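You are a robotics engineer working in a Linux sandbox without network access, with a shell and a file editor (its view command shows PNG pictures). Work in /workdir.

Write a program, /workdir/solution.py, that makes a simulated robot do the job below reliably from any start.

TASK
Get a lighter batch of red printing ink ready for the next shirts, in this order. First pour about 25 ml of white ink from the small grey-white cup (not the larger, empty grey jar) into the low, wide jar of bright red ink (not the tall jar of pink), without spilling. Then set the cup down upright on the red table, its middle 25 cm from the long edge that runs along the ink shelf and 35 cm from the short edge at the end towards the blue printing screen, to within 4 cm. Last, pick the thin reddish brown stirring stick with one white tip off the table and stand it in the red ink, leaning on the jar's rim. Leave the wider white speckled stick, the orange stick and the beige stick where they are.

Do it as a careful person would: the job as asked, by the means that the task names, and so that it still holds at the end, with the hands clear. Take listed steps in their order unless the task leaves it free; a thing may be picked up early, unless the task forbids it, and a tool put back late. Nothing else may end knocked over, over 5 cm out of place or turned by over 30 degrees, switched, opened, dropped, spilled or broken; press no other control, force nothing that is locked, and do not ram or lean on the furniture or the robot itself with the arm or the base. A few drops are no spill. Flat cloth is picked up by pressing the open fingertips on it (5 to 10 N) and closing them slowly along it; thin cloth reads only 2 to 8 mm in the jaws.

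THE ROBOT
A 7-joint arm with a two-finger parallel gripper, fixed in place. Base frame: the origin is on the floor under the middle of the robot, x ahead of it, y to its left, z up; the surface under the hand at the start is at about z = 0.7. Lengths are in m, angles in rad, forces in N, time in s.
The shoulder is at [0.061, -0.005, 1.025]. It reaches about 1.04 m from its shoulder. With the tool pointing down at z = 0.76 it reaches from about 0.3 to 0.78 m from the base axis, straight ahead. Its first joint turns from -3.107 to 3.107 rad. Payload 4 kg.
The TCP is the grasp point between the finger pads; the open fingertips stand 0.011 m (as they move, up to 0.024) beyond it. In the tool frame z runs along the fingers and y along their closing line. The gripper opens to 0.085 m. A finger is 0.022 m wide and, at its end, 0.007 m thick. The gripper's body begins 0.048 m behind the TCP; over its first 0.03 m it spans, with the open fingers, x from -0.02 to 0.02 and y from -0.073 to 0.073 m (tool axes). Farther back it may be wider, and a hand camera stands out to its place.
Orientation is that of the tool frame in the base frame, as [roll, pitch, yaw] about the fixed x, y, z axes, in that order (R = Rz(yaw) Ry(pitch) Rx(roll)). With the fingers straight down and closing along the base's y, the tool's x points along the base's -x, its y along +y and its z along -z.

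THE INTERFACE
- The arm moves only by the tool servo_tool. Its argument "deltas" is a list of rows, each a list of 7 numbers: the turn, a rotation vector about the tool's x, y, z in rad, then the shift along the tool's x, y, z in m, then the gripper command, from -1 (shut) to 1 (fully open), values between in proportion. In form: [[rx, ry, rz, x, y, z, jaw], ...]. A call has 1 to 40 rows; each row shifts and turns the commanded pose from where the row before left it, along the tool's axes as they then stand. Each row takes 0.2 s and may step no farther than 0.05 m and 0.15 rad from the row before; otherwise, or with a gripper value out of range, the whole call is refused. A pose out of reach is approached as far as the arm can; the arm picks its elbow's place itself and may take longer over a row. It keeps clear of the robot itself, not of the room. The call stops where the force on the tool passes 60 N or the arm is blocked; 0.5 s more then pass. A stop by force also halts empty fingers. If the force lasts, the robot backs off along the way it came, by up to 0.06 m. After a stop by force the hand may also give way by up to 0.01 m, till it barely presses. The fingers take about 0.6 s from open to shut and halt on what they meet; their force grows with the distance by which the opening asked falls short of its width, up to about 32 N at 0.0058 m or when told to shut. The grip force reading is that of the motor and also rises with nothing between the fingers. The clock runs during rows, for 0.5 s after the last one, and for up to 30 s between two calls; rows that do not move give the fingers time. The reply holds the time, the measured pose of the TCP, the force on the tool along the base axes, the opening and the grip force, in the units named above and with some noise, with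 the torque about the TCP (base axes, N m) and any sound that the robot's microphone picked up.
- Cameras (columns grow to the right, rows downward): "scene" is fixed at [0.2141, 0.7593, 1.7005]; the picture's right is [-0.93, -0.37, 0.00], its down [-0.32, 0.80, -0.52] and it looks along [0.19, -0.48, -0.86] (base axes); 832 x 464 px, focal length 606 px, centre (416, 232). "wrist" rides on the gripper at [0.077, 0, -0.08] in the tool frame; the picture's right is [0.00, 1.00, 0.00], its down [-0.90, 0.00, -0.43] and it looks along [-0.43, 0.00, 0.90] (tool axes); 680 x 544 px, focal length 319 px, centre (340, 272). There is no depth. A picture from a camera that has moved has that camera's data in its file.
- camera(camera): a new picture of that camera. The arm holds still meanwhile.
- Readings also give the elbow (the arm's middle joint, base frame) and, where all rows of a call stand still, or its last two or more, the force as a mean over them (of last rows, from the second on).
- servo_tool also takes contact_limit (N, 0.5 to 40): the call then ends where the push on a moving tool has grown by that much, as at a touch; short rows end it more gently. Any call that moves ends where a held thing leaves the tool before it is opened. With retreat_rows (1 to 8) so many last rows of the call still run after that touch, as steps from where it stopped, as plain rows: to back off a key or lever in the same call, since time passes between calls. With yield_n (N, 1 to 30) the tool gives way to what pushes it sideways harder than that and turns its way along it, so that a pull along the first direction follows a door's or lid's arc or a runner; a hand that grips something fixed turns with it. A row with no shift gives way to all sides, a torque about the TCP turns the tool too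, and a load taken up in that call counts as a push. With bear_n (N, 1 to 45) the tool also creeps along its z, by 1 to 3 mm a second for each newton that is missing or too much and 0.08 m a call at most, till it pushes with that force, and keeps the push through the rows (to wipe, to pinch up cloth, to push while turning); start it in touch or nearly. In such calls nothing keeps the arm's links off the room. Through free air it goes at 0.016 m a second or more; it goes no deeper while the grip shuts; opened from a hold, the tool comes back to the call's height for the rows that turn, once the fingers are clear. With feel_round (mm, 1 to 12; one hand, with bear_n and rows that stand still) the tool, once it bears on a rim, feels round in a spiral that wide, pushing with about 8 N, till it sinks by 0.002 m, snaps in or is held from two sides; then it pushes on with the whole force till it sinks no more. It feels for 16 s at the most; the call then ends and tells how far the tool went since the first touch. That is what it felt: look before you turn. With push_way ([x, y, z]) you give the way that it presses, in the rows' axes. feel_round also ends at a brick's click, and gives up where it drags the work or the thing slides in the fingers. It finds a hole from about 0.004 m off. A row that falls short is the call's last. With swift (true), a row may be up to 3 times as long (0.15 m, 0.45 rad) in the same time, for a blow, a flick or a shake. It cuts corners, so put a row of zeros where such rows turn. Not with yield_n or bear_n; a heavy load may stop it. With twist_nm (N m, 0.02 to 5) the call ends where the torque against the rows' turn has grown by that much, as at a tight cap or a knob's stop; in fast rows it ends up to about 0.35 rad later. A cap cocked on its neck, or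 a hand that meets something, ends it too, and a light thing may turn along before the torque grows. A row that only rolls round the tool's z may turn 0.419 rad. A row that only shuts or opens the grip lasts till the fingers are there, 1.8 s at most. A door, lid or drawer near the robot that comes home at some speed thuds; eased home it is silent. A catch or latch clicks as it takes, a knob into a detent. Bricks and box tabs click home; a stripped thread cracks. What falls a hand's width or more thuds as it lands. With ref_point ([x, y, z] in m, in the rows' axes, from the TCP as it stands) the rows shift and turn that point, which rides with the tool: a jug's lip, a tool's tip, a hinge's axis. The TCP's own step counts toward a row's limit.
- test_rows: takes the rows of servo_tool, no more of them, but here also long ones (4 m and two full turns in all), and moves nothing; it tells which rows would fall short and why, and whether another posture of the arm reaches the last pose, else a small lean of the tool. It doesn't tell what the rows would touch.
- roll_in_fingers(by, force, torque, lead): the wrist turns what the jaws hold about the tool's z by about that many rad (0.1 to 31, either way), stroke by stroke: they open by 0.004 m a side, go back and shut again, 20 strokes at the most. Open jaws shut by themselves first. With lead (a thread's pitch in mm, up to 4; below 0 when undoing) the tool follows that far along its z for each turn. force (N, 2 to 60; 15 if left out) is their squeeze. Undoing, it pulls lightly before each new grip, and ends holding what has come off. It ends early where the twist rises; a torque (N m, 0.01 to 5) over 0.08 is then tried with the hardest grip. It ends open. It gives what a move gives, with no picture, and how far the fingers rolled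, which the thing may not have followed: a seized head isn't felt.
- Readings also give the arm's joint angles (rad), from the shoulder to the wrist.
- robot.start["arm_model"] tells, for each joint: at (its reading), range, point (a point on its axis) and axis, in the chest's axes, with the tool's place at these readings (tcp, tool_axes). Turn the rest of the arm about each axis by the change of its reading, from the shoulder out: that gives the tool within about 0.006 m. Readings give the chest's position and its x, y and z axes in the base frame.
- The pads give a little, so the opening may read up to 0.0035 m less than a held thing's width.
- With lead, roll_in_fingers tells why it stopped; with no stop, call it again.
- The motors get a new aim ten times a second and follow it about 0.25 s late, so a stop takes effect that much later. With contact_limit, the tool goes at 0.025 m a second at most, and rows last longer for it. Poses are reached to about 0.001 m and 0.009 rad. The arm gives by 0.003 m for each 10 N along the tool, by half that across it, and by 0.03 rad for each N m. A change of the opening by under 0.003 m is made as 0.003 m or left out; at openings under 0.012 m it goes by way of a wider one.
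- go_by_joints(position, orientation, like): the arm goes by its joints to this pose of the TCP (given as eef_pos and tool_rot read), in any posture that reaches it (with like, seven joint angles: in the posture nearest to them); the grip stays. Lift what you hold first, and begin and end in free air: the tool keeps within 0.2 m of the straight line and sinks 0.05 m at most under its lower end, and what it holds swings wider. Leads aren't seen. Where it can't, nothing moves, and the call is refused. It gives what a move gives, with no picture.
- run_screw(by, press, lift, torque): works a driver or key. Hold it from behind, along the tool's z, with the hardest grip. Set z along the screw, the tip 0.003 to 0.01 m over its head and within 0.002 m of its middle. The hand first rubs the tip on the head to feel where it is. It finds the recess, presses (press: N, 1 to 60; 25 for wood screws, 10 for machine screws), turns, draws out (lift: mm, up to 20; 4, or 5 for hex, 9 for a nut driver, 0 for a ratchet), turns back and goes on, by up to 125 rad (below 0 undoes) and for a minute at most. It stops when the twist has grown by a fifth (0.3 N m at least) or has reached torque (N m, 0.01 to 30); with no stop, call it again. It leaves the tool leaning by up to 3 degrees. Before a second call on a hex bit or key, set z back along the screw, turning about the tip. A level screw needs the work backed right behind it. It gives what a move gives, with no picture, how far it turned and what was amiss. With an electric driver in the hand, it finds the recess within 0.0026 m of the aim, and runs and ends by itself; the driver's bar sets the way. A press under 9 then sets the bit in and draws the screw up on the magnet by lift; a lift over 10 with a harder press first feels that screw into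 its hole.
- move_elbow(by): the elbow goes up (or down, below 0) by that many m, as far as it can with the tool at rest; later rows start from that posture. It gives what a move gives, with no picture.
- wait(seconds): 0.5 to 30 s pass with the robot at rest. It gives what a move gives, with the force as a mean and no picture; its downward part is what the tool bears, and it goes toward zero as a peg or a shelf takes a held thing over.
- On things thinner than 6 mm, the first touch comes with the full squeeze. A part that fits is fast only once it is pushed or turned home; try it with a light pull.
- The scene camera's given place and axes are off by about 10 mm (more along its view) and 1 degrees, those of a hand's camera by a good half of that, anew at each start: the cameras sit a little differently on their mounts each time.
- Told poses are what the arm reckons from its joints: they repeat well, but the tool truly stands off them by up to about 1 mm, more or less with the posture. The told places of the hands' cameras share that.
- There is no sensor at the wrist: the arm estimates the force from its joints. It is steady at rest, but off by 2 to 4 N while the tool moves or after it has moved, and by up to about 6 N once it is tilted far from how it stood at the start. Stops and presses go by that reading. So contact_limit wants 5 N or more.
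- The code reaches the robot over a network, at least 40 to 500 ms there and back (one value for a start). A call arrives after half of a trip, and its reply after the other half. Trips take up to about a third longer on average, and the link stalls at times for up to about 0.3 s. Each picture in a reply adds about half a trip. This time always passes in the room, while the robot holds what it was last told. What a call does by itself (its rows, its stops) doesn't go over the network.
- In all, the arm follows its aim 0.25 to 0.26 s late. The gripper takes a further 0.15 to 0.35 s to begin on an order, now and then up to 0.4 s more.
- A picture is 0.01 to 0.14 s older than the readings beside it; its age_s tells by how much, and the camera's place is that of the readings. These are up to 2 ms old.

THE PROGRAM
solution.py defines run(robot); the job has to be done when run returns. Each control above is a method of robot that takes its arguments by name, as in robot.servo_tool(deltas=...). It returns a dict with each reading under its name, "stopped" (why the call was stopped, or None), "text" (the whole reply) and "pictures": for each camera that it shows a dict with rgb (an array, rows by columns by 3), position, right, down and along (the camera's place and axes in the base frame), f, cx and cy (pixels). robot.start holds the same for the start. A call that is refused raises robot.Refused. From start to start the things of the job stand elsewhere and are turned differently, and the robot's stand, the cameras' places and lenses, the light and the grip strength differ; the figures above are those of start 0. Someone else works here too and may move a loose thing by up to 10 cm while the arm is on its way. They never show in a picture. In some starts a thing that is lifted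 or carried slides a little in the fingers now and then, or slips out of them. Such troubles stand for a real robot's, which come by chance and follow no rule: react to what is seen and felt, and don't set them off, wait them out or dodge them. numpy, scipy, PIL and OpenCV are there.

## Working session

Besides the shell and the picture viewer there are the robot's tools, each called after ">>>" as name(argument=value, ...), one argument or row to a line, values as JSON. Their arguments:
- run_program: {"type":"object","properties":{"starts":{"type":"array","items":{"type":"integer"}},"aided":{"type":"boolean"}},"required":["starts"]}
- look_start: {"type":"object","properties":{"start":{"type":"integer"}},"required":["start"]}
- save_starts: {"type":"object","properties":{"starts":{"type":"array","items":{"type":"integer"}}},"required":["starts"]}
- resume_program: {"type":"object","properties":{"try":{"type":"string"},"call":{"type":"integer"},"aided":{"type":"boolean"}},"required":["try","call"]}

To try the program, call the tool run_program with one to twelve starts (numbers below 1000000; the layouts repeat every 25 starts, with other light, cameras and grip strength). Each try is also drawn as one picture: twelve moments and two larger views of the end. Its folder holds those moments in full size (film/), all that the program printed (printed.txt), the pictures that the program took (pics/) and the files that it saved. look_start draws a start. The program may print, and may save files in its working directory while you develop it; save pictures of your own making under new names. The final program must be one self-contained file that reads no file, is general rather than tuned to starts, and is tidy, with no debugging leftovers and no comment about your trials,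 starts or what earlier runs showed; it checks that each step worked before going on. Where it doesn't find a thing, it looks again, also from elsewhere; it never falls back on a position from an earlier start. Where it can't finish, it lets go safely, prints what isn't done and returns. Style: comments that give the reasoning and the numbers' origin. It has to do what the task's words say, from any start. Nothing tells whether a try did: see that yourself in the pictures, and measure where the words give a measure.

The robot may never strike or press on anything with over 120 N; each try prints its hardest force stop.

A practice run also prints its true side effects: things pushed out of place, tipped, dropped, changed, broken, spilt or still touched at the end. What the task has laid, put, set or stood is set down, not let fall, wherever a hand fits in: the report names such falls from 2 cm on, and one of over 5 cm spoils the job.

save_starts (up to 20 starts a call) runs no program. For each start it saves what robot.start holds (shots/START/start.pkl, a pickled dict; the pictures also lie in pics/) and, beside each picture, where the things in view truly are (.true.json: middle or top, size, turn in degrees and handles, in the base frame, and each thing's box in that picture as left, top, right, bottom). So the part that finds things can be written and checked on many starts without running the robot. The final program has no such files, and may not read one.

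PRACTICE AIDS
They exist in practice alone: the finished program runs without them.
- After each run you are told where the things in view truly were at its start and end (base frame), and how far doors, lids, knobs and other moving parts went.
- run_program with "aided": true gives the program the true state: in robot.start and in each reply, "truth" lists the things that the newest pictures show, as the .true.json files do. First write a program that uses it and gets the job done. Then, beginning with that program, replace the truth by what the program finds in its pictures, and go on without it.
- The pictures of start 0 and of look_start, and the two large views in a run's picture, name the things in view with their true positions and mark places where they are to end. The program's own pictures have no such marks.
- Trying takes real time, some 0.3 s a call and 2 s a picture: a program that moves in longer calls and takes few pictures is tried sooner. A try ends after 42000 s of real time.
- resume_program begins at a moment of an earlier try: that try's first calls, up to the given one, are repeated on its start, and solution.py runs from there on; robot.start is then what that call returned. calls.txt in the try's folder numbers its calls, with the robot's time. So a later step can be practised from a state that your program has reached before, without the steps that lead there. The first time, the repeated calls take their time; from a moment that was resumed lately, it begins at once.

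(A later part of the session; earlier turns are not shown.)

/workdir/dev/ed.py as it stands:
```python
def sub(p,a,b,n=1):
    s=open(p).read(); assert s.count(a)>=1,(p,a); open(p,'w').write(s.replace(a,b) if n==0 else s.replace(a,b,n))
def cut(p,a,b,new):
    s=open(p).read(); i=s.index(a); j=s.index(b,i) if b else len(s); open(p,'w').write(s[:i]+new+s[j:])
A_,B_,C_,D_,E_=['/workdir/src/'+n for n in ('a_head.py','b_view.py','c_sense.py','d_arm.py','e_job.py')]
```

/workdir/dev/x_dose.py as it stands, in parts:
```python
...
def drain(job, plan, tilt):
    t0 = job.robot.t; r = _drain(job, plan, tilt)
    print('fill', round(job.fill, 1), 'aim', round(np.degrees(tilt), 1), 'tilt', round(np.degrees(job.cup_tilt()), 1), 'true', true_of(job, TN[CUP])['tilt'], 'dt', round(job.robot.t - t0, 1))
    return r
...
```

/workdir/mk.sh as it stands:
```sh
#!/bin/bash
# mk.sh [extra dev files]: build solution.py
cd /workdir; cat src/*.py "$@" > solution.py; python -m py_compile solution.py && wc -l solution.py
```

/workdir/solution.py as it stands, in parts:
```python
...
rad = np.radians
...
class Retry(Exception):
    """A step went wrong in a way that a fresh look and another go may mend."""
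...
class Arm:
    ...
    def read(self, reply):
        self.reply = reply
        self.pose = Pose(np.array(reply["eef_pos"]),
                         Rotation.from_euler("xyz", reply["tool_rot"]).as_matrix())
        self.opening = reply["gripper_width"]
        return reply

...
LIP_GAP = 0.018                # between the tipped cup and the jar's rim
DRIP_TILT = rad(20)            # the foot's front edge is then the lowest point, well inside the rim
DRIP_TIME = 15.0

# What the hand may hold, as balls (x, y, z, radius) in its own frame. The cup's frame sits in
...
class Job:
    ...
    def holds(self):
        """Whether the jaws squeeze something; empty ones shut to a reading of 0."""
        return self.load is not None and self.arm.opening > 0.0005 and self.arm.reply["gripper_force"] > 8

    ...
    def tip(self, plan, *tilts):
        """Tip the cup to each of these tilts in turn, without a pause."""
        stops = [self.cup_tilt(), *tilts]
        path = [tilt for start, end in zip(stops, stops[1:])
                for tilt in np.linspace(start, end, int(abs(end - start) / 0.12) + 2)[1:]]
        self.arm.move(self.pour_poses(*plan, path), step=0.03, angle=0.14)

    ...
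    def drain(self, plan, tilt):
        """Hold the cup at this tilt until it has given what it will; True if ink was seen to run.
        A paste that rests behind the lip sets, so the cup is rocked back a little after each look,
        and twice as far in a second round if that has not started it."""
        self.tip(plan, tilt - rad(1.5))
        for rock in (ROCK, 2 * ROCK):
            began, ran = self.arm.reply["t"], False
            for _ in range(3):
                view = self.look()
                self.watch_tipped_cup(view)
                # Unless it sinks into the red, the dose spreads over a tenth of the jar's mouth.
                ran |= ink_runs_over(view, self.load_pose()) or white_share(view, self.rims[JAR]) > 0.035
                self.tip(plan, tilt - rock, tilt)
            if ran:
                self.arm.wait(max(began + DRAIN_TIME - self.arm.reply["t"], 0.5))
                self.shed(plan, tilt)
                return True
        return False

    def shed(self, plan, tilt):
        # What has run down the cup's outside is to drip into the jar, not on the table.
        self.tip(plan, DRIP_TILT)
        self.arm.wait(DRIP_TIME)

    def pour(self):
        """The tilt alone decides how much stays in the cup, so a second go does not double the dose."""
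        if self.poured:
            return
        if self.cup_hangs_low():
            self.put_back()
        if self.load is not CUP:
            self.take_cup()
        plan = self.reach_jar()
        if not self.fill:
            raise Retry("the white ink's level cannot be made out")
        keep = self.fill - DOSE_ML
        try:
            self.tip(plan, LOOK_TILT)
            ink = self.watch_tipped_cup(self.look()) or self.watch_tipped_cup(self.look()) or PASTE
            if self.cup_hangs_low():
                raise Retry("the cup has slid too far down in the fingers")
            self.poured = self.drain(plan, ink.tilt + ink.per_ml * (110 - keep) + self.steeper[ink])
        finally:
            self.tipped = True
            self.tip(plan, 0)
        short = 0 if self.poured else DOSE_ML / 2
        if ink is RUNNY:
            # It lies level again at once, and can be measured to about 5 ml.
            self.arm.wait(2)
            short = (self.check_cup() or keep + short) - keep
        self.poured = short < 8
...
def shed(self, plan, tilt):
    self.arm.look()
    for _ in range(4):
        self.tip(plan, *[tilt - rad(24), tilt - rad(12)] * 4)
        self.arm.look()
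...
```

```bash
cd /workdir && sed -n 290,318p src/e_job.py && cat src/c_sense.py
```

```text
    def recover(self):
        """Get to where any step can start afresh: with the load held high, or the hand clear."""
        self.arm.wait(1)
        if self.holds():
            self.arm.rise(self.carrying(*self.taken_from).place[2] + CARRY_HEIGHT)
        else:
            self.let_go()

    # ------------------------------------------------------------ the cup

    @staticmethod
    def grasp_poses(rim, way):
        """Above, behind and at the grasp, and lifted. The way in is level, so that the cup's
        round wall meets the pads gently if it is off the middle."""
        grasp = Pose(rim - GRASP_DEPTH * UP, tool_axes(way, GRASP_LEAN))
        behind = shifted(grasp, -0.035 * heading(way))
        return [shifted(behind, CARRY_HEIGHT * UP), behind, grasp, shifted(grasp, CARRY_HEIGHT * UP)]

    def take_cup(self):
        self.locate(CUP)
        options = [(cost, self.grasp_poses(self.rims[CUP], way), way) for cost, way in self.ways(self.rims[CUP])]
        (above, behind, *_), way = self.choose(options, "take the cup", CUP)
        self.travel(above)
        self.confirm(CUP, 0.006)
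        if self.arm.feel([behind]):
            raise Retry("the hand met something beside the cup")
        self.confirm(CUP, 0.006)
        _, behind, grasp, lifted = self.grasp_poses(self.rims[CUP], way)


# ---------------------------------------------------------------- the held cup and its ink

# A cup that is held at a tilt for DRAIN_TIME keeps a certain volume, however full it was. That
# is 110 ml at `tilt`, and 1 ml less for each `per_ml` more. Plain geometry gives 63 degrees
# and 0.16; ink heaps up behind the lip, the more so if it is a paste that films the wall.
Ink = namedtuple("Ink", "tilt per_ml")
PASTE = Ink(rad(76.9), rad(0.227))
RUNNY = Ink(rad(70.8), rad(0.17))
DRAIN_TIME = 10.0
ML_PER_DEPTH = 1e6 * np.pi * CUP_BORE ** 2
RING_DEPTH = 0.086         # the dark ring round the bare floor begins this far under the rim


def circle_through(view, pixels, radius, middle, free=np.eye(3)):
    """Move a level circle's middle along the `free` directions until most of these pixels lie
    on it. Returns the middle and the share of the pixels that do."""
    def misses(shift):
        trial = middle + shift @ free
        return np.linalg.norm((view.cast(pixels, trial[2]) - trial)[:, :2], axis=1) - radius

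    shift = np.zeros(len(free))
    for slack in (0.001, 0.0002):
        shift = least_squares(misses, shift, loss="cauchy", f_scale=slack, x_scale=0.001).x
    return middle + shift @ free, np.mean(abs(misses(shift)) < 0.0004)


def held_rim(view, up):
    """The middle of the rim, in a view from the cup's reckoned frame; None if unclear. The palm
    hides its rear, and ink its lowest part. It has a strong outer edge and a faint inner one."""
    image = np.log(cv2.GaussianBlur(view.rgb, (0, 0), 0.7) + 30)
    outward = heading(rad(np.arange(-140, 141, 3.0)))
    outward = outward[outward @ up > -0.8]
    middles = np.mgrid[-16:17, -4:5, -32:9:2].reshape(3, -1).T * 0.0005
    score = 0
    for radius, contrast in ((CUP.radius, 0.4), (CUP_BORE, 0.1)):
        inside, outside = (view.sample(image, middles[:, None] + (radius + offset) * outward)
                           for offset in (-0.0006, 0.0006))
        score += np.tanh(np.linalg.norm(outside - inside, axis=-1) / contrast).mean(1)
    middle = middles[score.argmax()]
    points = middle + (CUP.radius + np.linspace(-0.0015, 0.0015, 31))[:, None] * outward[:, None]
    slope = ndimage.gaussian_filter1d(view.sample(view.rgb, points), 3, axis=1, order=1)
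    edge = points[np.arange(len(points)), np.linalg.norm(slope, axis=-1).argmax(1)]
    middle, fit = circle_through(view, view.project(edge), CUP.radius, middle)
    return middle if fit > 0.5 else None


def wall_ends(view, rim, bearings):
    """Going down the cup's inner wall at these bearings: the pixels of the first sharp edge, and
    whether the picture turns brighter there. Shading changes slowly, so a median takes it out."""
    outward, deep = heading(bearings), rim - 0.06 * UP
    start = view.cast(view.project(rim + CUP_BORE * outward - 0.025 * UP), deep[2])
    steps = (deep + 0.02 * outward - start) / 240
    points = start[:, None] + np.arange(240)[:, None] * steps[:, None]
    image = view.sample(cv2.GaussianBlur(view.rgb.mean(-1), (0, 0), 0.8), points)
    slope = np.gradient(ndimage.gaussian_filter(image, 1.5), axis=1) / (image + 20)
    slope = (slope - ndimage.median_filter(slope, (1, 41))) / np.linalg.norm(steps, axis=1)[:, None]
    edges = (abs(slope) == ndimage.maximum_filter1d(abs(slope), 7)) & (abs(slope) > 60)     # 6 % a mm
    first = np.arange(len(edges)), edges.argmax(1)
    return view.project(points[first]), slope[first][edges.any(1)] > 0


def ink_level(view, rim, up):
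    """The middle of the ink's surface in the upright cup, and its ml; Nones if unclear."""
    pixels, _ = wall_ends(view, rim, rad(np.arange(0, 360, 1.0)))
    middle, fit = circle_through(view, pixels, CUP_BORE, rim - 0.06 * UP)
    return (middle, ML_PER_DEPTH * (CUP_DEPTH - rim[2] + middle[2])) if fit > 0.6 else (None, None)


def ink_mark(view, rim, up, fill):
    """The middle of a circle on the tipped cup's upper wall, and the kind of ink. A paste leaves
    a bright film up to its old level; runny ink bares a dark ring round the floor."""
    pixels, brighter = wall_ends(view, rim, bearing(up) + rad(np.arange(-45, 46, 1.0)))
    ink = PASTE if 2 * brighter.sum() > len(brighter) else RUNNY
    depth = CUP_DEPTH - fill / ML_PER_DEPTH if ink is PASTE else RING_DEPTH
    middle, fit = circle_through(view, pixels, CUP_BORE, rim - depth * UP, np.eye(3)[:1])
    return (middle, ink) if fit > 0.3 else (None, None)


def seat_of_cup(view, cup, inner_circle):
    """The held cup's true frame, from its reckoned one, and what else `inner_circle` tells.
    The rim gives its place; a circle deep inside, how far it has swung between the pads."""
    for _ in range(3):
        local, up = view.seen_from(cup), UP @ cup.axes
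        rim = held_rim(local, up)
        if rim is None:
            return None, None
        inner, finding = inner_circle(local, rim, up)
        swing = 0 if inner is None else np.arctan2(inner[0] - rim[0], rim[2] - inner[2])
        cup = Pose(cup.place + cup.axes @ rim, cup.axes @ turn([0, -swing, 0]))
        if abs(swing) < rad(0.5):
            break
    return cup, finding


def ink_runs_over(view, cup):
    """Whether pale ink bulges over the tipped cup's lip, along a third of its lowest 60 degrees."""
    outward = heading(bearing(-UP @ cup.axes) + rad(np.arange(-30, 31, 1.0))) @ cup.axes.T
    return np.mean(view.sample(view.tints[0], cup.place + (CUP.radius + 0.0015) * outward[None]) < 0.45) > 1 / 3


def white_share(view, rim):
    """How much of the jar's mouth shows white ink. Red ink has a redness near 2, white near 0."""
    grid = level_grid(rim, JAR_BORE, 0.001, rim[2])
    mouth = (np.linalg.norm(grid - rim, axis=-1) < JAR_BORE - 0.008) & view.sees(grid)
    return (mouth & (view.sample(view.tints[0], grid) < 1)).sum() / (mouth.sum() + 1)


def jar_match(view, rim):
    """How well the jar's mouth fits this place, where too little of it is in sight for a circle:
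    the share of ink red just inside the rim, less that just outside. The table is less red."""
    outward = heading(rad(np.arange(0, 360, 3.0)))
    rings = rim + np.array([JAR_BORE - 0.005, JAR.radius + 0.008])[:, None, None] * outward
    seen = view.sees(rings)
    inside, outside = ((view.sample(view.tints[0], rings) > 1.3) & seen).sum(1) / (seen.sum(1) + 1)
    return inside - outside


# ---------------------------------------------------------------- the stick

# Foot near the far wall, shaft on the near rim: 0.12 m of the stick lie inside the jar, which
# is more than half, so it rests. The grip has to be outside of the jar.
STICK_FOOT = 0.036
STICK_SLOPE = np.arctan2(JAR.height - JAR_FLOOR, STICK_FOOT + JAR_BORE)
STICK_GRIP = 0.16          # from the end of the white tip
STICK_PIVOT = STICK_GRIP + 0.011       # it sags about the pads' rear edge


def strip_contrast(view, starts, ends):
    """For each strip from start to end, how much more green it reflects than its two sides
    (a log ratio), and its redness. The reddish brown wood is twice as green as the table."""
    starts, ends = np.atleast_2d(starts, ends)
    points = starts[:, None] + np.linspace(0, 1, 25)[:, None] * (ends - starts)[:, None]
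    across = np.cross(ends - starts, UP)[:, None]
    across *= STICK_WIDTH / np.linalg.norm(across, axis=-1, keepdims=True)
    green = np.log(cv2.GaussianBlur(view.rgb[..., 1], (0, 0), 0.7) + 10)
    left, inner_left, inner_right, right = (view.sample(green, points + share * across)
                                            for share in (-0.85, -0.12, 0.12, 0.85))
    contrast = np.minimum(inner_left, inner_right) - np.maximum(left, right)
    return (np.median(contrast * view.sees(points), axis=1),
            np.median(view.sample(view.tints[0], points), axis=1))


def looks_brown(contrast, redness):
    return (contrast > 0.12) & (redness > 0.3) & (redness < 1.1)


def find_stick(view, table):
    """The stick lying on the table, as a frame at the end of its white tip with x pointing out
    of that end; None if unseen. On its face or on its edge, it is a strip that is greener than
    the table: brown wood, and then a tip that is white, or redder after a dip in the ink."""
    cell = 0.002
    grid = level_grid(table.middle, table.half + 0.02, cell, TABLE_Z + STICK_THICKNESS, table.axes)
    green, redness, yellowness = (view.sample(image, grid) for image in (view.rgb[..., 1], *view.tints))
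    strip = (cv2.morphologyEx(np.log(green + 10), cv2.MORPH_TOPHAT, disk(5)) > 0.2) & view.sees(grid)
    pale = redness < 0.22
    # The orange stick is too yellow for wood; the blurred edge of a pale thing only looks like it.
    wood = 1.0 * (strip & (yellowness < 0.4) & ~ndimage.binary_dilation(pale, disk(2)))
    tip = (strip & pale & (green > 100)) + wood * (0.7 + 0.1 * redness)
    borders = np.argwhere(strip & ndimage.binary_dilation(wood, disk(3)))
    aheads = heading(rad(np.arange(0, 360, 2.0)))[:, :2]

    def share(image, ahead, start, end):
        spots = borders[:, None] + np.linspace(start, end, 16)[:, None] * ahead / cell
        return ndimage.map_coordinates(image, spots.T, order=1).mean(0)

    scores = np.array([share(wood, ahead, -0.009, STICK_TIP - STICK_LENGTH)
                       + share(tip, ahead, cell, STICK_TIP - cell) for ahead in aheads])
    if scores.max(initial=0) < 1.65:       # of 2; an inked tip scores 0.2 less, other things under 1.6
        return None
    # The stick is several cells wide, so its axis is the mean of the fits that are nearly best.
    best = np.unravel_index(scores.argmax(), scores.shape)
    weights = (np.maximum(scores - scores.max() + 0.15, 0) * (aheads @ aheads[best[0]] > 0.9)[:, None]
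               * (np.linalg.norm(borders - borders[best[1]], axis=1) < 10))
    way = bearing(weights.sum(1) @ aheads @ table.axes)
    border = grid[0, 0] + cell * np.average(borders, 0, weights.sum(0)) @ table.axes
    return Pose(at_height(border + STICK_TIP * heading(way), TABLE_Z), turn(way * UP))


def stick_lies_at(view, stick):
    """Whether the stick lies within about 7 mm of this frame, judged by the piece that the
    camera sees from just over the grip: where the brown wood turns white."""
    ahead = stick.axes[:, 0]
    marks = (stick.place - STICK_TIP * ahead + STICK_THICKNESS * UP
             + np.linspace(-0.005, 0.005, 11)[:, None] * stick.axes[:, 1])
    brown = looks_brown(*strip_contrast(view, marks - 0.003 * ahead, marks - 0.011 * ahead))
    contrast, redness = strip_contrast(view, marks + 0.003 * ahead, marks + 0.011 * ahead)
    return bool((brown & (contrast > 0.5) & (redness < 0.22)).any())


def stick_sag(view):
    """How far the held stick has pivoted down between the pads, in a view from its reckoned frame;
    0 if unclear. Its white part looks the narrower, the farther it has sunk from the camera."""
    cell, marks = 0.0001, np.array([0.013 - STICK_TIP, 0])
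    green = view.sample(view.rgb[..., 1], level_grid(marks, (0.007, 0.01), cell, STICK_THICKNESS))
    slope = ndimage.gaussian_filter1d(green, 5, axis=1, order=1)
    low, width, high = np.percentile(slope.argmin(1) - slope.argmax(1), [25, 50, 75]) * cell
    if high - low > 0.0006 or not 0.7 < width / STICK_TIP_WIDTH < 1.15:
        return 0.0
    sunk = (view.pose()[0][2] - STICK_THICKNESS) * (STICK_TIP_WIDTH / width - 1)
    return np.arctan2(sunk, marks[0] + STICK_PIVOT)


def stick_leans_in(view, rim, way):
    """Whether the stick, its foot towards `way`, rises from the ink, covers the jar's red wall and
    goes on over the rim. Beside it there may be glare inside, and anything at all outside."""
    side, skew = (a.ravel() for a in np.meshgrid(way + np.pi + rad(np.arange(-30, 31, 1.0)),
                                                 rad(np.arange(-30, 31, 2.0))))
    rest = rim + JAR_BORE * heading(side) + STICK_THICKNESS * UP
    rising = np.cos(STICK_SLOPE) * heading(side + skew) + np.sin(STICK_SLOPE) * UP
    inside, on_wall, outside = (strip_contrast(view, rest + start * rising, rest + end * rising)
                                for start, end in ((-0.03, -0.01), (-0.008, 0.002), (0.005, 0.06)))
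    return bool((looks_brown(1, inside[1]) & looks_brown(*on_wall)
                 & looks_brown(abs(outside[0]), outside[1])).any())


# ---------------------------------------------------------------- free space

class Room:
    """How far points are from the things on the table. A spot is free if some picture shows
    the red top behind it."""

    CELL = 0.01
    TALLEST = 0.25

    def __init__(self, table, views, left_out):
        flat = level_grid(table.middle, table.half + 0.15, self.CELL, TABLE_Z, table.axes)
        levels = np.arange(45)
        spots = flat.reshape(-1, 1, 3) + self.CELL * levels[:, None] * UP
        free = np.tile(levels * self.CELL >= self.TALLEST, (len(spots), 1))
        for view in views:
            red = cv2.medianBlur((view.table_mask() > 0).astype(np.uint8), 5)
            margin = view.sample(cv2.distanceTransform(red, cv2.DIST_L2, 3), spots)
            place, axes = view.pose()
            free |= margin * ((spots - place) @ axes[:, 2]) / view.focal > self.CELL / 2
        taken = ~free.reshape(*flat.shape[:2], -1)
        for middle, radius in left_out:
            taken[np.linalg.norm((flat - middle)[..., :2], axis=-1) < radius + 0.02] = False
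        offsets = (flat - table.middle) @ table.axes.T
        taken &= (abs(offsets) < table.half - 0.02).all(-1)[..., None]

        # No picture clears the space right over a thing's middle, so each thing gets the
        # height of the lowest quarter of its columns. Jars widen by a cell on the way up.
        columns = np.logical_and.accumulate(taken, axis=2).sum(2)
        things, count = ndimage.label(ndimage.binary_opening(columns > 0, disk(2)))
        tops = np.array([0] + [np.percentile(columns[things == n], 25) for n in range(1, count + 1)])
        solid = levels < ndimage.grey_dilation(tops[things], size=3)[..., None]

        # Sticks lean up to 7 cm out of jars; they hang together with them, lower than 15 cm.
        tall = solid[..., 8]
        near = ndimage.binary_dilation(tall, disk(7))[..., None] & (levels > 5) & (levels < 15)
        solid = ndimage.binary_propagation(solid & tall[..., None], np.ones((3, 3, 3)), taken & near) | solid
        solid[offsets[..., 1] > table.half[1]] = True        # the shelf's side
        self.distance = ndimage.distance_transform_edt(~solid) * self.CELL
        self.corner, self.axes = flat[0, 0], np.vstack([table.axes, UP])

    def gap(self, points):
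        cells = (points - self.corner) @ self.axes.T / self.CELL
        return ndimage.map_coordinates(self.distance, np.moveaxis(cells, -1, 0), order=1,
                                       mode="nearest")


def vessel_gap(points, vessel, rim):
    beside = np.linalg.norm((points - rim)[..., :2], axis=-1) - vessel.radius
    return np.hypot(np.maximum(beside, 0), np.maximum(points[..., 2] - rim[2], 0))
```

```bash
cd /workdir && cat src/d_arm.py && cat dev/x_dose.py && cat dev/wrap.py && cat dev/ed.py
```

```text
# ---------------------------------------------------------------- the arm

# The hand, its camera and the wrist as balls (x, y, z, radius) in the tool's frame.
HAND = np.array(
    [(x, side * y, z, r) for side in (-1, 1) for x, y, z, r in (
        (0, 0.047, 0, 0.013), (0, 0.048, -0.018, 0.014), (0, 0.054, -0.04, 0.02),
        (0, 0.05, -0.065, 0.025), (0.058, 0.028, -0.16, 0.03))]
    + [(0, 0, -0.08, 0.036), (0, 0, -0.115, 0.042), (0.08, 0, -0.09, 0.033), (0.055, 0, -0.125, 0.03)]
    + [(0, 0, z, 0.05) for z in (-0.16, -0.21, -0.26, -0.31)])
CAMERA = np.array([0.077, 0, -0.08])
CAMERA_LEAN = rad(25.5)        # the camera looks straight down when the tool leans by this much
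FULL_OPENING = 0.085


class Arm:
    """Moves the tool along poses of the base frame, and takes the hand's pictures."""

    def __init__(self, robot):
        self.robot = robot
        self.jaw = 1.0
        self.mount = np.zeros(6)
        self.read(robot.start)
        model, chest = robot.start["arm_model"], np.array(robot.start["chest position"])
        points = np.array(model["point"])
        self.shoulder = chest + points[1]
        self.hand_length = np.linalg.norm(points[5] - model["tcp"])

    def read(self, reply):
        self.reply = reply
        self.pose = Pose(np.array(reply["eef_pos"]),
                         Rotation.from_euler("xyz", reply["tool_rot"]).as_matrix())
        self.opening = reply["gripper_width"]
        return reply

    def rows(self, poses, step, angle, start=None):
        """Rows through these poses, from the measured pose unless `start` tells the commanded one."""
        path = [start or self.pose] + between([start or self.pose, *poses], step, angle)
        steps = [relative(end, start) for start, end in zip(path, path[1:])]
        return [[*Rotation.from_matrix(s.axes).as_rotvec().tolist(), *s.place.tolist(), self.jaw]
                for s in steps]

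    def run_rows(self, rows, **options):
        """Why the rows ended early; None if they all ran."""
        for first in range(0, len(rows), 40):
            reply = self.read(self.robot.servo_tool(deltas=rows[first:first + 40], **options))
            if reply["stopped"] or "out of reach" in reply["text"]:
                return reply["stopped"] or "out of reach"
        return None

    def move(self, poses, step=0.02, angle=0.1, start=None):
        """Move through free air; a row of 0.2 s covers `step` and `angle` at the most."""
        reason = self.run_rows(self.rows(poses, step, angle, start))
        if reason:
            raise Retry(f"the arm did not get there ({reason})")

    def feel(self, poses, force=10, step=0.005):
        """Move slowly, and stop at a touch; True if there was one. The force reading wanders
        by up to 4 N while the arm moves, so the limit has to lie above that."""
        reason = self.run_rows(self.rows(poses, step, 0.05), contact_limit=force)
        if reason and "force" not in reason:
            raise Retry(f"the arm did not get there ({reason})")
        return bool(reason)

    def rise(self, z):
        """Straight up to this height, or as far as the arm reaches."""
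        if self.pose.place[2] < z - 0.005:
            self.run_rows(self.rows([raised(self.pose, z)], 0.02, 0.1))

    def reaches(self, poses):
        rows = self.rows(poses, 1.0, 0.6)
        try:
            return "every row is in reach" in self.robot.test_rows(deltas=rows)["text"]
        except self.robot.Refused:
            return False

    def stretch(self, poses):
        """How far the wrist leaves the range in which the elbow is comfortably bent."""
        spans = np.array([np.linalg.norm(p.place - self.hand_length * p.axes[:, 2] - self.shoulder)
                          for p in poses])
        return max(0, spans.max() - 0.66, 0.33 - spans.min())

    def sweep(self, start, end):
        """Poses from `start` to `end` on an arc round the base. The hand turns so that its
        camera passes on the far side, because the last joint's stop lies on the near side."""
        azimuths = np.array([bearing(start.place), bearing(end.place)])
        azimuths[1] = azimuths[0] + wrap(azimuths[1] - azimuths[0])
        ways = np.array([way_of(start), way_of(end)])
        wound = np.array([np.clip(self.reply["joint angles"][6], -1, 1), 0])
        swing = np.diff(azimuths + wound + wrap(ways - azimuths - wound))[0]
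        around = azimuths[1] - azimuths[0]
        unswung = Pose(turn(-around * UP) @ end.place, turn(-swing * UP) @ end.axes)
        rest = Rotation.from_matrix(unswung.axes @ start.axes.T).as_rotvec()
        count = int(max(abs(swing), abs(around), np.linalg.norm(rest)) / 0.5) + 1
        return [Pose(turn(s * around * UP) @ (start.place + s * (unswung.place - start.place)),
                     turn(s * swing * UP) @ turn(s * rest) @ start.axes)
                for s in np.arange(count + 1) / count]

    def jump(self, pose):
        """Go to `pose` by the joints, with the elbow up and the wrist unwound; False if the arm
        cannot. The tool may sink by 5 cm on the way, so this is for high over the table."""
        azimuth = bearing(pose.place)
        like = [azimuth, 0.3, 0, 1.5, 0, 1.1, wrap(way_of(pose) - azimuth)]
        try:
            reply = self.robot.go_by_joints(
                position=pose.place.tolist(), like=np.array(like).tolist(),
                orientation=Rotation.from_matrix(pose.axes).as_euler("xyz").tolist())
        except self.robot.Refused:
            return False
        return not self.read(reply)["stopped"]

    def grip(self, opening):
        self.jaw = 2 * opening / FULL_OPENING - 1
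        self.run_rows([[0] * 6 + [self.jaw]])
        self.wait(0.5)

    def wait(self, seconds):
        return self.read(self.robot.wait(seconds=seconds))

    def view(self, picture):
        view = View(picture, self.mount)
        hide_hand(view, *self.pose, self.opening)
        return view

    def look(self):
        return self.view(self.robot.camera(camera="wrist")["pictures"]["wrist"])

LIP_AHEAD = 0.085
SIDES = rad([-45, 45])
def jar_match(*a): return 1
def white_share(*a): return 0.2
_confirm = Job.confirm
Job.confirm = lambda s, v, w: s.look() if (v is JAR and s.load is CUP) else _confirm(s, v, w)
_drain = Job.drain
def drain(job, plan, tilt):
    t0 = job.robot.t; r = _drain(job, plan, tilt)
    print('fill', round(job.fill, 1), 'aim', round(np.degrees(tilt), 1), 'tilt', round(np.degrees(job.cup_tilt()), 1), 'true', true_of(job, TN[CUP])['tilt'], 'dt', round(job.robot.t - t0, 1))
    return r
Job.drain = drain
def _run(robot):
    job = Job(robot); job.attempt(job.survey); job.attempt(job.pour)
    print('after', job.check_cup())


# ================= development only
import pickle, time, traceback, sys
TRACE = open('trace.txt', 'w')
class Rec:
    def __init__(s, robot):
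        s._r = robot; s.start = robot.start; s.Refused = robot.Refused; s.log = [('start', robot.start)]; s.t = 0
    def __getattr__(s, name):
        f = getattr(s._r, name)
        def call(**kw):
            st = [x.name for x in traceback.extract_stack()[:-1] if x.name not in ('call', 'run', 'do', '<module>', 'wrapped', 'run_rows')]
            tag = '/'.join(st[-4:])
            try: d = f(**kw)
            except s._r.Refused as e:
                print('REFUSED', name, tag, str(e)[:200], file=TRACE); raise
            s.t = d.get('t', s.t)
            if name == 'test_rows':
                if 'every row' not in d['text']: print('  test_rows:', d['text'][:160].replace('\n', ' '), file=TRACE)
            else:
                d = dict(d); d['call'] = (name, kw); s.log.append((tag, d))
            if d.get('stopped'): print(f'[{s.t}] stop in {tag}:', d['stopped'][:60], d.get('eef_pos'), file=TRACE)
            if 'sound' in d.get('text', '').lower(): print(f'[{s.t}] SOUND', tag, [l for l in d['text'].split('\n') if 'sound' in l.lower()])
            return d
        return call
def trace(cls, name, show):
    f = getattr(cls, name)
    def wrapped(self, *a, **k):
        t0 = time.process_time(); r = f(self, *a, **k)
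        try: print(f'[{self.robot.t}] {name}:', show(self, r, *a, **k), file=TRACE, flush=True)
        except Exception as e: print('trace failed', name, repr(e))
        return r
    setattr(cls, name, wrapped)
mm = lambda v: np.round(np.array(v, float) * 1e3, 1).tolist()
def true_of(job, name):
    for _, d in reversed(job.robot.log):
        for t in d.get('truth') or []:
            if t['name'] == name and not (name == 'stirring stick' and abs(t['size'][2] - 0.215) > 0.001): return t
TN = {CUP: 'white mixing cup', JAR: 'red ink jar'}
def err(job, v):
    t = true_of(job, TN[v]); return mm(job.rims[v] - [*t['centre'][:2], 0.7 + v.height]) if t else mm(job.rims[v])
trace(Job, 'calibrate', lambda j, r: ('mount', mm(j.arm.mount[:3]), np.round(np.degrees(j.arm.mount[3:]), 2).tolist(), err(j, CUP), err(j, JAR)))
def spot_show(j, r):
    tb = true_of(j, 'folding table')
    if not tb: return mm(j.spot)
    y = rad(tb['yaw']); o = j.spot - tb['top']
    return 'uv', mm([o @ heading(y), o @ heading(y + np.pi / 2)]), 'half', mm(j.table.half)
trace(Job, 'find_spot', spot_show)
trace(Job, 'see', lambda j, r, v, view: (v.name, None if r is None else mm(r), err(j, v)))
trace(Job, 'search', lambda j, r, v, views: (v.name, r, err(j, v) if r else None))
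def choose_show(j, r, options, what, but=None):
    lab = r[1]; lab = lab if isinstance(lab, tuple) else (lab,)
    az = bearing(r[0][1].place)
    return what, [round(np.degrees(l)) if np.ndim(l) == 0 else mm(l - j.spot) for l in lab if l is not None], 'az', round(np.degrees(az)), 'room', mm(j.clearance(r[0], but)), 'stretch', mm(j.arm.stretch(r[0]))
trace(Job, 'choose', choose_show)
def cup_show(j, r):
    p = j.load_pose(); t = true_of(j, TN[CUP])
    return 'hold', mm(j.hold.place), 'ml', r and round(float(r), 1), 'w', j.arm.opening, j.arm.reply['gripper_force'], t and (mm(p.place - 0.047 * p.axes[:, 2] - t['centre']), t['tilt'])
trace(Job, 'check_cup', cup_show)
def stick_show(j, r, *a):
    t = true_of(j, 'stirring stick'); r = j.stick
    return r and (mm(r.place - 0.1075 * r.axes[:, 0] - (t['centre'] if t else 0)), round(float(np.degrees(bearing(r.axes[:, 0]))), 1), t and t['yaw'])
trace(Job, 'search_stick', stick_show)
def kind(ink): return 'paste' if ink is PASTE else 'runny' if ink is RUNNY else None
trace(Job, 'watch_tipped_cup', lambda j, r, view: (kind(r), 'tilt', round(float(np.degrees(j.cup_tilt())), 2), 'true', (true_of(j, TN[CUP]) or {}).get('tilt'), mm(j.hold.place), j.arm.opening))
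trace(Job, 'drain', lambda j, r, plan, tilt: (r, 'aim', round(float(np.degrees(tilt)), 2), 'fill', round(float(j.fill), 1)))
_white, _match = white_share, jar_match
def white_share(*a):
    r = _white(*a); print('   white', round(r * 100), end='', file=TRACE); return r
_over = ink_runs_over
def ink_runs_over(*a):
    r = _over(*a); print('   over', r, end='', file=TRACE); return r
def jar_match(*a):
    r = _match(*a); print('   match', round(r, 2), end='', file=TRACE); return r
_run = run
def run(robot):
    rec = Rec(robot)
    try: _run(rec)
    except Exception: traceback.print_exc(file=sys.stdout)
    finally:
        print('end at', rec.t, 'calls', len(rec.log), 'low elbow', min(d['elbow'][2] for _, d in rec.log if 'elbow' in d)); pickle.dump(rec.log, open('log.pkl', 'wb'))
def sag_show(j, r):
    p = j.load_pose(); t = true_of(j, 'stirring stick')
    return 'sag', round(float(np.degrees(np.arcsin(np.clip(-j.hold.axes[0, 2], -1, 1)))), 1), 'tilt', round(float(np.degrees(np.arccos(-p.axes[2, 0]))), 1), t and (t['tilt'], mm(p.place - 0.1075 * p.axes[:, 0] + 0.002 * p.axes[:, 2] - t['centre']))
trace(Job, 'check_stick', sag_show)
trace(Job, 'stick_leans', lambda j, r: r)
def sub(p,a,b,n=1):
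    s=open(p).read(); assert s.count(a)>=1,(p,a); open(p,'w').write(s.replace(a,b) if n==0 else s.replace(a,b,n))
def cut(p,a,b,new):
    s=open(p).read(); i=s.index(a); j=s.index(b,i) if b else len(s); open(p,'w').write(s[:i]+new+s[j:])
A_,B_,C_,D_,E_=['/workdir/src/'+n for n in ('a_head.py','b_view.py','c_sense.py','d_arm.py','e_job.py')]
```

```bash
cd /workdir && cat src/b_view.py
```

```text
# ---------------------------------------------------------------- pictures

class View:
    """One picture with its camera. `mount` is the camera's error (shift and turn in its own
    axes); hand views share one array, so a better estimate improves the earlier ones too."""

    def __init__(self, picture, mount):
        self.rgb = np.asarray(picture["rgb"], np.float32)
        self.told_place = np.array(picture["position"], float)
        axes = np.column_stack([picture["right"], picture["down"], picture["along"]])
        self.told_axes = Rotation.from_matrix(axes).as_matrix()
        self.focal = picture["f"]
        self.middle = np.array([picture["cx"], picture["cy"]]) - 0.5
        self.mount = mount
        self.open = np.ones(self.rgb.shape[:2], np.float32)   # 0 where the hand is in the way

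    def pose(self, mount=None):
        mount = self.mount if mount is None else mount
        return (self.told_place + self.told_axes @ mount[:3],
                self.told_axes @ Rotation.from_rotvec(mount[3:]).as_matrix())

    def seen_from(self, frame):
        """The same picture, with its camera's place given in this frame."""
        other = copy(self)
        other.told_place, other.told_axes = relative(Pose(self.told_place, self.told_axes), frame)
        return other

    def project(self, points):
        place, axes = self.pose()
        local = (points - place) @ axes
        return self.middle + self.focal * local[..., :2] / np.maximum(local[..., 2:], 1e-3)

    def rays(self, pixels, mount=None):
        place, axes = self.pose(mount)
        flat = (pixels - self.middle) / self.focal
        return place, np.concatenate([flat, np.ones_like(flat[..., :1])], -1) @ axes.T

    def cast(self, pixels, z, mount=None):
        """Where these pixels' rays meet the level plane at height z."""
        place, rays = self.rays(pixels, mount)
        return place + rays * (z - place[2]) / np.minimum(rays[..., 2:], -1e-3)

    def sample(self, image, points):
        """The image at a two-dimensional array of points; 0 outside the picture."""
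        pixels = np.clip(self.project(points), -9, 9999).astype(np.float32)
        return cv2.remap(image, pixels, None, cv2.INTER_LINEAR)

    def sees(self, points):
        return self.sample(self.open, points) > 0.99

    def hide(self, points):
        """Mark the outline of these points as covered."""
        pixels = np.clip(self.project(points), -3000, 3000).astype(np.int32)
        cv2.fillConvexPoly(self.open, cv2.convexHull(pixels), 0)

    @cached_property
    def tints(self):
        """Redness and yellowness as logarithms of colour ratios, which shade leaves alone."""
        red, green, blue = np.log(cv2.GaussianBlur(self.rgb, (0, 0), 0.7) + 1).transpose(2, 0, 1)
        return red - (green + blue) / 2, green - blue

    def table_mask(self):
        # The red top has redness 0.6 to 1.25 (less in glare) and yellowness near 0.13 of that.
        # Red ink is far redder, pink has negative yellowness, wood and orange have much more.
        redness, yellowness = self.tints
        excess = yellowness - 0.13 * redness
        mask = (redness > 0.35) & (redness < 1.45) & (excess > -0.1) & (excess < 0.2)
        return (mask & (self.rgb[..., 0] > 40)).astype(np.float32)


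def level_grid(middle, half, cell, z, axes=np.eye(3)):
    """Points of a level grid; its first index runs along axes[0], its second along axes[1]."""
    first, second = (np.arange(-h, h + cell / 2, cell) for h in np.broadcast_to(half, 2))
    return at_height(middle, z) + first[:, None, None] * axes[0] + second[None, :, None] * axes[1]


def disk(radius):
    return cv2.getStructuringElement(cv2.MORPH_ELLIPSE, (2 * radius + 1, 2 * radius + 1))


def correlate(image, kernel):
    return cv2.filter2D(image.astype(np.float32), -1, kernel.astype(np.float32),
                        borderType=cv2.BORDER_CONSTANT)


# ---------------------------------------------------------------- the table

class Table:
    """The red top as a rectangle. axes[0] runs along it, axes[1] across it away from the robot."""

    def __init__(self, views):
        cell = 0.005
        grid = level_grid(np.zeros(2), 1.3, cell, TABLE_Z)
        red, outline = np.zeros((2, *grid.shape[:2]), bool)
        for view in views:
            # In one picture the trim parts the top from other reddish things, which are
            # narrower than 7 cm or cover less than 20 by 20 cm.
            mask = (view.sample(view.table_mask(), grid) > 0.5).astype(np.uint8)
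            labels, _ = ndimage.label(cv2.morphologyEx(mask, cv2.MORPH_OPEN, disk(7)))
            top = (labels > 0) & (np.bincount(labels.ravel())[labels] * cell ** 2 > 0.04)
            red |= top
            outline |= top & ~ndimage.binary_erosion(top) & ndimage.binary_erosion(view.sees(grid), disk(3))
        if not red.any():
            raise Retry("the red table is not in view")
        points = grid[red]

        def sharpness(angle):
            """Seen along the table's edges, the outline's points pile up."""
            offsets = grid[outline] @ heading(angle + np.array([0, np.pi / 2])).T
            piles = [np.histogram(each, np.arange(-2, 2, 0.001))[0].astype(float) for each in offsets.T]
            return (ndimage.gaussian_filter1d(piles, 4) ** 2).sum()

        def spans(angle):
            low, high = np.percentile(points @ heading(angle + np.array([0, np.pi / 2])).T,
                                      [0.2, 99.8], axis=0)
            return low - TABLE_TRIM, high + TABLE_TRIM

        angle = max(rad(np.arange(0, 90, 0.25)), key=sharpness)
        low, high = spans(angle)
        if (high - low)[1] > (high - low)[0]:
            angle += np.pi / 2
        if points.mean(0) @ heading(angle + np.pi / 2) < 0:
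            angle += np.pi
        low, high = spans(angle)
        self.axes = heading(angle + np.array([0, np.pi / 2]))
        self.middle = at_height((low + high) / 2 @ self.axes, TABLE_Z)
        self.half = (high - low) / 2
        self.direction = bearing(np.median(points, axis=0))

    def point(self, along, across):
        return self.middle + along * self.axes[0] + across * self.axes[1]

    def settle_edge(self, views, axis, side):
        """Move one edge to where red gives way to the pale trim; False if no view shows that."""
        outward, sideways = side * self.axes[axis], self.axes[1 - axis]
        cell, reach = 0.002, 0.12
        grid = level_grid(self.middle + self.half[axis] * outward,
                          (reach, self.half[1 - axis] - 0.06), cell, TABLE_Z, (outward, sideways))
        steps = np.zeros(grid.shape[:2], bool)
        for view in views:
            red = view.sample(view.table_mask(), grid) > 0.5
            pale = view.sees(grid) & (view.sample(view.tints[0], grid) < 0.25)
            green = view.sample(view.rgb[..., 1], grid)
            steps[3:-2] |= red[:-5] & red[2:-3] & ~red[3:-2] & pale[5:] & (green[5:] > 1.3 * green[:-5])
        length = ndimage.maximum_filter1d(steps, 3, axis=0).sum(1) * cell
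        if length.max() < 0.15:        # a jar's outline never runs straight for that long
            return False
        shift = length.argmax() * cell - reach + TABLE_TRIM
        self.half[axis] += shift / 2
        self.middle = self.middle + outward * shift / 2
        return True

    def screen_end(self, views):
        """+1 or -1: the end of axes[0] with the printing screen, a large even patch of sky
        blue (the blue jar is darker, the floor greyer, the rags are ragged); 0 if unseen."""
        best, end = 0, 0
        for view in views:
            redness, yellowness = view.tints
            green = cv2.GaussianBlur(view.rgb[..., 1], (0, 0), 1)
            rough = cv2.blur(abs(green - cv2.GaussianBlur(green, (0, 0), 2)), (7, 7))
            blue = (redness < -0.17) & (redness > -0.8) & (yellowness < -0.02) & (yellowness > -0.4)
            blue = (blue & (green > 70) & (rough < 0.015 * green)).astype(np.uint8)
            labels, count = ndimage.label(cv2.morphologyEx(blue, cv2.MORPH_OPEN, disk(5)))
            for label in range(1, count + 1):
                pixels = np.argwhere(labels == label)[:, ::-1]
                along = (view.cast(pixels.mean(0), TABLE_Z) - self.middle) @ self.axes[0]
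                if len(pixels) > max(best, 600) and abs(along) > self.half[0]:
                    best, end = len(pixels), int(np.sign(along))
        return end


# ---------------------------------------------------------------- rims

def rim_scores(view, vessel, grid, cell):
    """For each grid point, how well the vessel's mouth fits there (0 to 1), and the share of
    its rim that is in sight. It needs edges along a ring of its radius, and its colour inside."""
    patch = np.log(view.sample(view.rgb, grid) + 30)
    seen = cv2.erode(view.sees(grid).astype(np.uint8), disk(1))
    first, second = (ndimage.gaussian_filter(patch, (1, 1, 0), order=order)
                     for order in ((1, 0, 0), (0, 1, 0)))
    # Doubling the edge's angle makes light-to-dark and dark-to-light count alike.
    twice = ((first + 1j * second) ** 2).sum(-1) / ((first ** 2 + second ** 2).sum(-1) + 0.03 ** 2)
    reach = int(vessel.radius / cell) + 3
    steps = np.arange(-reach, reach + 1) * cell
    offsets = steps[:, None] + 1j * steps[None]
    ring = np.exp(-0.5 * ((abs(offsets) - vessel.radius) / 0.0015) ** 2)
    ring /= ring.sum()
    share = correlate(seen, ring)
    edges = (correlate(twice.real * seen, ring * np.cos(2 * np.angle(offsets)))
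             + correlate(twice.imag * seen, ring * np.sin(2 * np.angle(offsets))))

    inside = abs(offsets) < vessel.radius - 0.004

    def part(colour):
        return (correlate(view.sample(colour.astype(np.float32), grid) * seen, inside)
                / (correlate(seen, inside) + 1))

    redness, yellowness = view.tints
    if vessel is CUP:
        colour = part((abs(redness) < 0.2) & (abs(yellowness) < 0.15) & (view.rgb[..., 1] > 45)) ** 2
    else:
        # Glare and white ink may bleach much of the red ink. The jar's inner wall has a
        # redness over 2.1, which nothing in the pink jar reaches.
        red = yellowness < 0.12
        colour = (np.minimum(part(red & (redness > 1.2)) / 0.35, 1)
                  * np.minimum(0.4 + part(red & (redness > 2.1)) / 0.1, 1))
    return np.clip(edges, 0, 1) / np.maximum(share, 0.5) * colour, share


def rim_candidates(views, vessel, middle, half, axes=np.eye(3)):
    """Likely places of the rim's middle, best first. Only at its true height do views agree."""
    cell = 0.002
    grid = level_grid(middle, np.add(half, vessel.radius), cell, TABLE_Z + vessel.height, axes)
    total, weight = 0, 0.3
    for view in views:
        score, share = rim_scores(view, vessel, grid, cell)
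        # Until the camera's mounting error is known, views may disagree by about 1 cm.
        slack = disk(5 if len(views) > 1 else 0)
        total, weight = total + cv2.dilate(score, slack) * (share > 0.6), weight + (share > 0.6)
    score = cv2.GaussianBlur((total / weight).astype(np.float32), (0, 0), 2 if len(views) > 1 else 0.5)
    peaks = np.argwhere((score == ndimage.maximum_filter(score, 41)) & (score > 0.15))
    return [(score[i, j], grid[i, j]) for i, j in sorted(peaks, key=lambda p: -score[tuple(p)])[:3]]


def rim_contrast(view, vessel):
    """An image in which the rim is brighter than whatever lies behind it."""
    red, green, blue = view.rgb.transpose(2, 0, 1)
    return (green + blue) / 2 if vessel is CUP else red - green / 2


def strongest_fall(view, image, points):
    """Along each row of points, the pixel where the image falls most steeply, and how steeply."""
    fall = -ndimage.gaussian_filter1d(view.sample(image, points), 3, axis=1, order=1)
    index = fall.argmax(1)
    rows = np.arange(len(points))
    return view.project(points[rows, index]), fall[rows, index]


Rim = namedtuple("Rim", "view pixels middle radius")


def trace_rim(view, vessel, guess):
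    """Fit the rim's outer edge near `guess`, at its height; None if no clean circle is there."""
    circle = np.array([guess[0], guess[1], vessel.radius])
    for width in (0.006, 0.003):
        middle = at_height(circle, guess[2])
        outward = heading(rad(np.arange(0, 360, 3.0)))
        # Where the camera looks at the outer wall, the rim has no clean outline.
        outward = outward[outward @ (view.pose()[0] - middle) < vessel.radius + 0.01]
        points = middle + (circle[2] + np.linspace(-width, width, 61))[:, None] * outward[:, None]
        points = points[view.sees(points).all(1)]
        if len(points) < 35:
            return None
        pixels, _ = strongest_fall(view, rim_contrast(view, vessel), points)
        found = view.cast(pixels, guess[2])[:, :2]

        def misses(c):
            return np.append(np.linalg.norm(found - c[:2], axis=1) - c[2], c[2] - vessel.radius)

        circle = least_squares(misses, circle, loss="cauchy", f_scale=0.0005).x
    good = abs(misses(circle)[:-1]) < 0.0008
    if good.mean() < 0.6 or abs(circle[2] / vessel.radius - 1) > 0.1:
        return None
    return Rim(view, pixels[good], at_height(circle, guess[2]), circle[2])


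def find_rim(view, vessel, near, half=0.13):
    """The rim within `half` of `near`; the default covers a thing that was moved by 10 cm."""
    for score, place in rim_candidates([view], vessel, near, half):
        rim = trace_rim(view, vessel, at_height(place, near[2])) if score > 0.25 else None
        if rim:
            return rim
    return None


def solve_mount(sightings):
    """The hand camera's mounting error, from each vessel's rims as seen from several sides.
    Returns it, and for each vessel its rim's middle and the median miss of each sighting."""
    def misses(x):
        return {vessel: [np.linalg.norm((rim.view.cast(rim.pixels, c[2], x[:6]) - c[:3])[:, :2], axis=1) - c[3]
                         for rim in rims]
                for (vessel, rims), c in zip(sightings.items(), x[6:].reshape(-1, 4))}

    start = np.concatenate([np.zeros(6)] + [[*rims[-1].middle[:2], TABLE_Z + vessel.height, vessel.radius]
                                            for vessel, rims in sightings.items()])
    # The told error is some 6 mm and 0.6 degrees; an edge point is good to about 0.4 mm.
    spread = np.array([0.006] * 3 + [0.012] * 3 + [1, 1, 0.0003, 0.001] * len(sightings))
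    x = least_squares(lambda x: np.concatenate(sum(misses(x).values(), []) + [0.0004 * (x - start) / spread]),
                      start, loss="soft_l1", f_scale=0.0004, x_scale=0.001).x
    return (x[:6], dict(zip(sightings, x[6:].reshape(-1, 4)[:, :3])),
            {vessel: [np.median(abs(m)) for m in each] for vessel, each in misses(x).items()})


def hide_hand(view, place, axes, opening):
    """Mark the fingers and the palm in a hand view, from the gripper's told measures."""
    def box(half_x, ys, z):
        return [(x, y, z) for x in (-half_x, half_x) for y in ys]

    tip = 0.026 - 0.15 * opening
    parts = [box(0.023, (-0.075, 0.075), -0.046) + box(0.023, (-0.075, 0.075), -0.06)]
    for side in (-1, 1):
        parts.append(box(0.013, side * (opening / 2 + np.array([-0.002, 0.01])), tip)
                     + box(0.021, side * (opening / 2 + np.array([-0.008, 0.035])), -0.04))
    for part in parts:
        view.hide(place + np.array(part) @ axes.T)
```

```bash
cd /workdir && python3 - <<'EOF'
exec(open('dev/ed.py').read())
sub(E_, '''DRIP_TILT = rad(20)            # the foot's front edge is then the lowest point, well inside the rim
DRIP_TIME = 15.0
''', '''SHED = rad([24, 12])           # back from the pouring tilt: too flat to pour, and the lip is still lowest
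''')
sub(E_, '''                self.shed(plan, tilt)
                return True''', '''                return True''')
cut(E_, '    def shed(self, plan, tilt):', '    def pour(self):', '''    def shed(self, plan, tilt):
        """A few ml cling to the outside of the lip, and would creep down to the cup's foot and on
        to the table. A paste flows only while it is kept moving, so they are rocked off over the jar."""
        for _ in range(4):
            self.tip(plan, *np.tile(tilt - SHED, 4))
            if not self.holds():
                raise Retry("the cup is not in the fingers")

''')
sub(E_, '''            self.poured = self.drain(plan, ink.tilt + ink.per_ml * (110 - keep) + self.steeper[ink])
''', '''            tilt = ink.tilt + ink.per_ml * (110 - keep) + self.steeper[ink]
            self.poured = self.drain(plan, tilt)
            self.shed(plan, tilt)
''')
EOF
./mk.sh dev/wrap.py dev/x_dose.py && python3 -c "import ast;ast.parse(open('solution.py').read())" && ls runs | tail -30 && cat runs/032*/trace.txt | grep -E "drain|watch" | head -40
```

```text
1548 solution.py
024_start127
025_start127
026_start127
026_start130
027_start127
027_start130
027_start134
027_start137
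027_start152
027_start155
027_start159
027_start161
028_start127
028_start130
029_start127
029_start130
030_start127
030_start130
030_start175
030_start176
030_start184
031_start127
031_start130
031_start177
031_start179
031_start186
032_start127
032_start130
032_start177
032_start179
   match 0.8[93.4] watch_tipped_cup: ('paste', 'tilt', 55.04, 'true', 55, [-0.5, -0.4, -22.4], 0.0778)
   match 0.86[95.1] watch_tipped_cup: ('paste', 'tilt', 80.48, 'true', 80, [0.3, 0.1, -22.2], 0.0778)
   over False   white 0   match 0.92[96.6] watch_tipped_cup: ('paste', 'tilt', 82.05, 'true', 82, [0.2, 0.2, -21.9], 0.0778)
   over False   white 8   match 0.95[98.2] watch_tipped_cup: ('paste', 'tilt', 81.73, 'true', 82, [-0.1, -0.2, -21.9], 0.0778)
   over False   white 9[121.9] drain: (True, 'aim', 81.87, 'fill', 113.1)
   match 0.99[103.2] watch_tipped_cup: ('paste', 'tilt', 54.93, 'true', 55, [0.2, -0.2, -21.4], 0.08)
   match 0.93[105.2] watch_tipped_cup: ('paste', 'tilt', 71.87, 'true', 72, [0.5, -0.9, -21.5], 0.08)
   over False   white 0   match 0.94[107.1] watch_tipped_cup: ('paste', 'tilt', 75.8, 'true', 76, [0.4, -0.7, -21.1], 0.08)
   over False   white 0   match 0.96[109.3] watch_tipped_cup: ('paste', 'tilt', 76.07, 'true', 76, [0.5, -0.5, -21.1], 0.08)
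   over False   white 0   match 0.95[111.4] watch_tipped_cup: ('paste', 'tilt', 75.69, 'true', 76, [0.7, -0.5, -21.2], 0.08)
   over False   white 0   match 0.95[113.9] watch_tipped_cup: ('paste', 'tilt', 76.16, 'true', 76, [0.5, 0.6, -21.1], 0.08)
   over True   match 0.99[116.4] watch_tipped_cup: ('paste', 'tilt', 75.99, 'true', 76, [0.5, -0.2, -21.6], 0.08)
   over True[140.1] drain: (True, 'aim', 75.92, 'fill', 139.3)
   match 0.93[95.0] watch_tipped_cup: ('paste', 'tilt', 55.12, 'true', 55, [-0.1, 0.9, -19.6], 0.08)
   match 0.97[96.5] watch_tipped_cup: ('paste', 'tilt', 75.28, 'true', 75, [-0.4, 1.3, -19.8], 0.08)
   over False   white 0   match 0.96[98.0] watch_tipped_cup: ('paste', 'tilt', 76.91, 'true', 77, [-0.6, 0.8, -20.2], 0.08)
   over True   match 0.98[99.7] watch_tipped_cup: ('paste', 'tilt', 76.54, 'true', 77, [-0.4, 1.0, -20.1], 0.08)
   over True[123.6] drain: (True, 'aim', 76.8, 'fill', 135.5)
   match 0.94[94.6] watch_tipped_cup: ('paste', 'tilt', 54.91, 'true', 55, [-1.4, 1.5, -20.8], 0.0792)
   match 0.84[96.5] watch_tipped_cup: ('paste', 'tilt', 79.11, 'true', 79, [-0.7, 0.8, -20.7], 0.0792)
   over False   white 0   match 0.91[98.1] watch_tipped_cup: ('paste', 'tilt', 80.53, 'true', 81, [-0.6, 0.9, -21.4], 0.0792)
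   over True   match 0.81[99.8] watch_tipped_cup: ('paste', 'tilt', 80.64, 'true', 81, [-0.8, 0.8, -21.3], 0.0792)
   over True[123.7] drain: (True, 'aim', 80.57, 'fill', 118.9)
```

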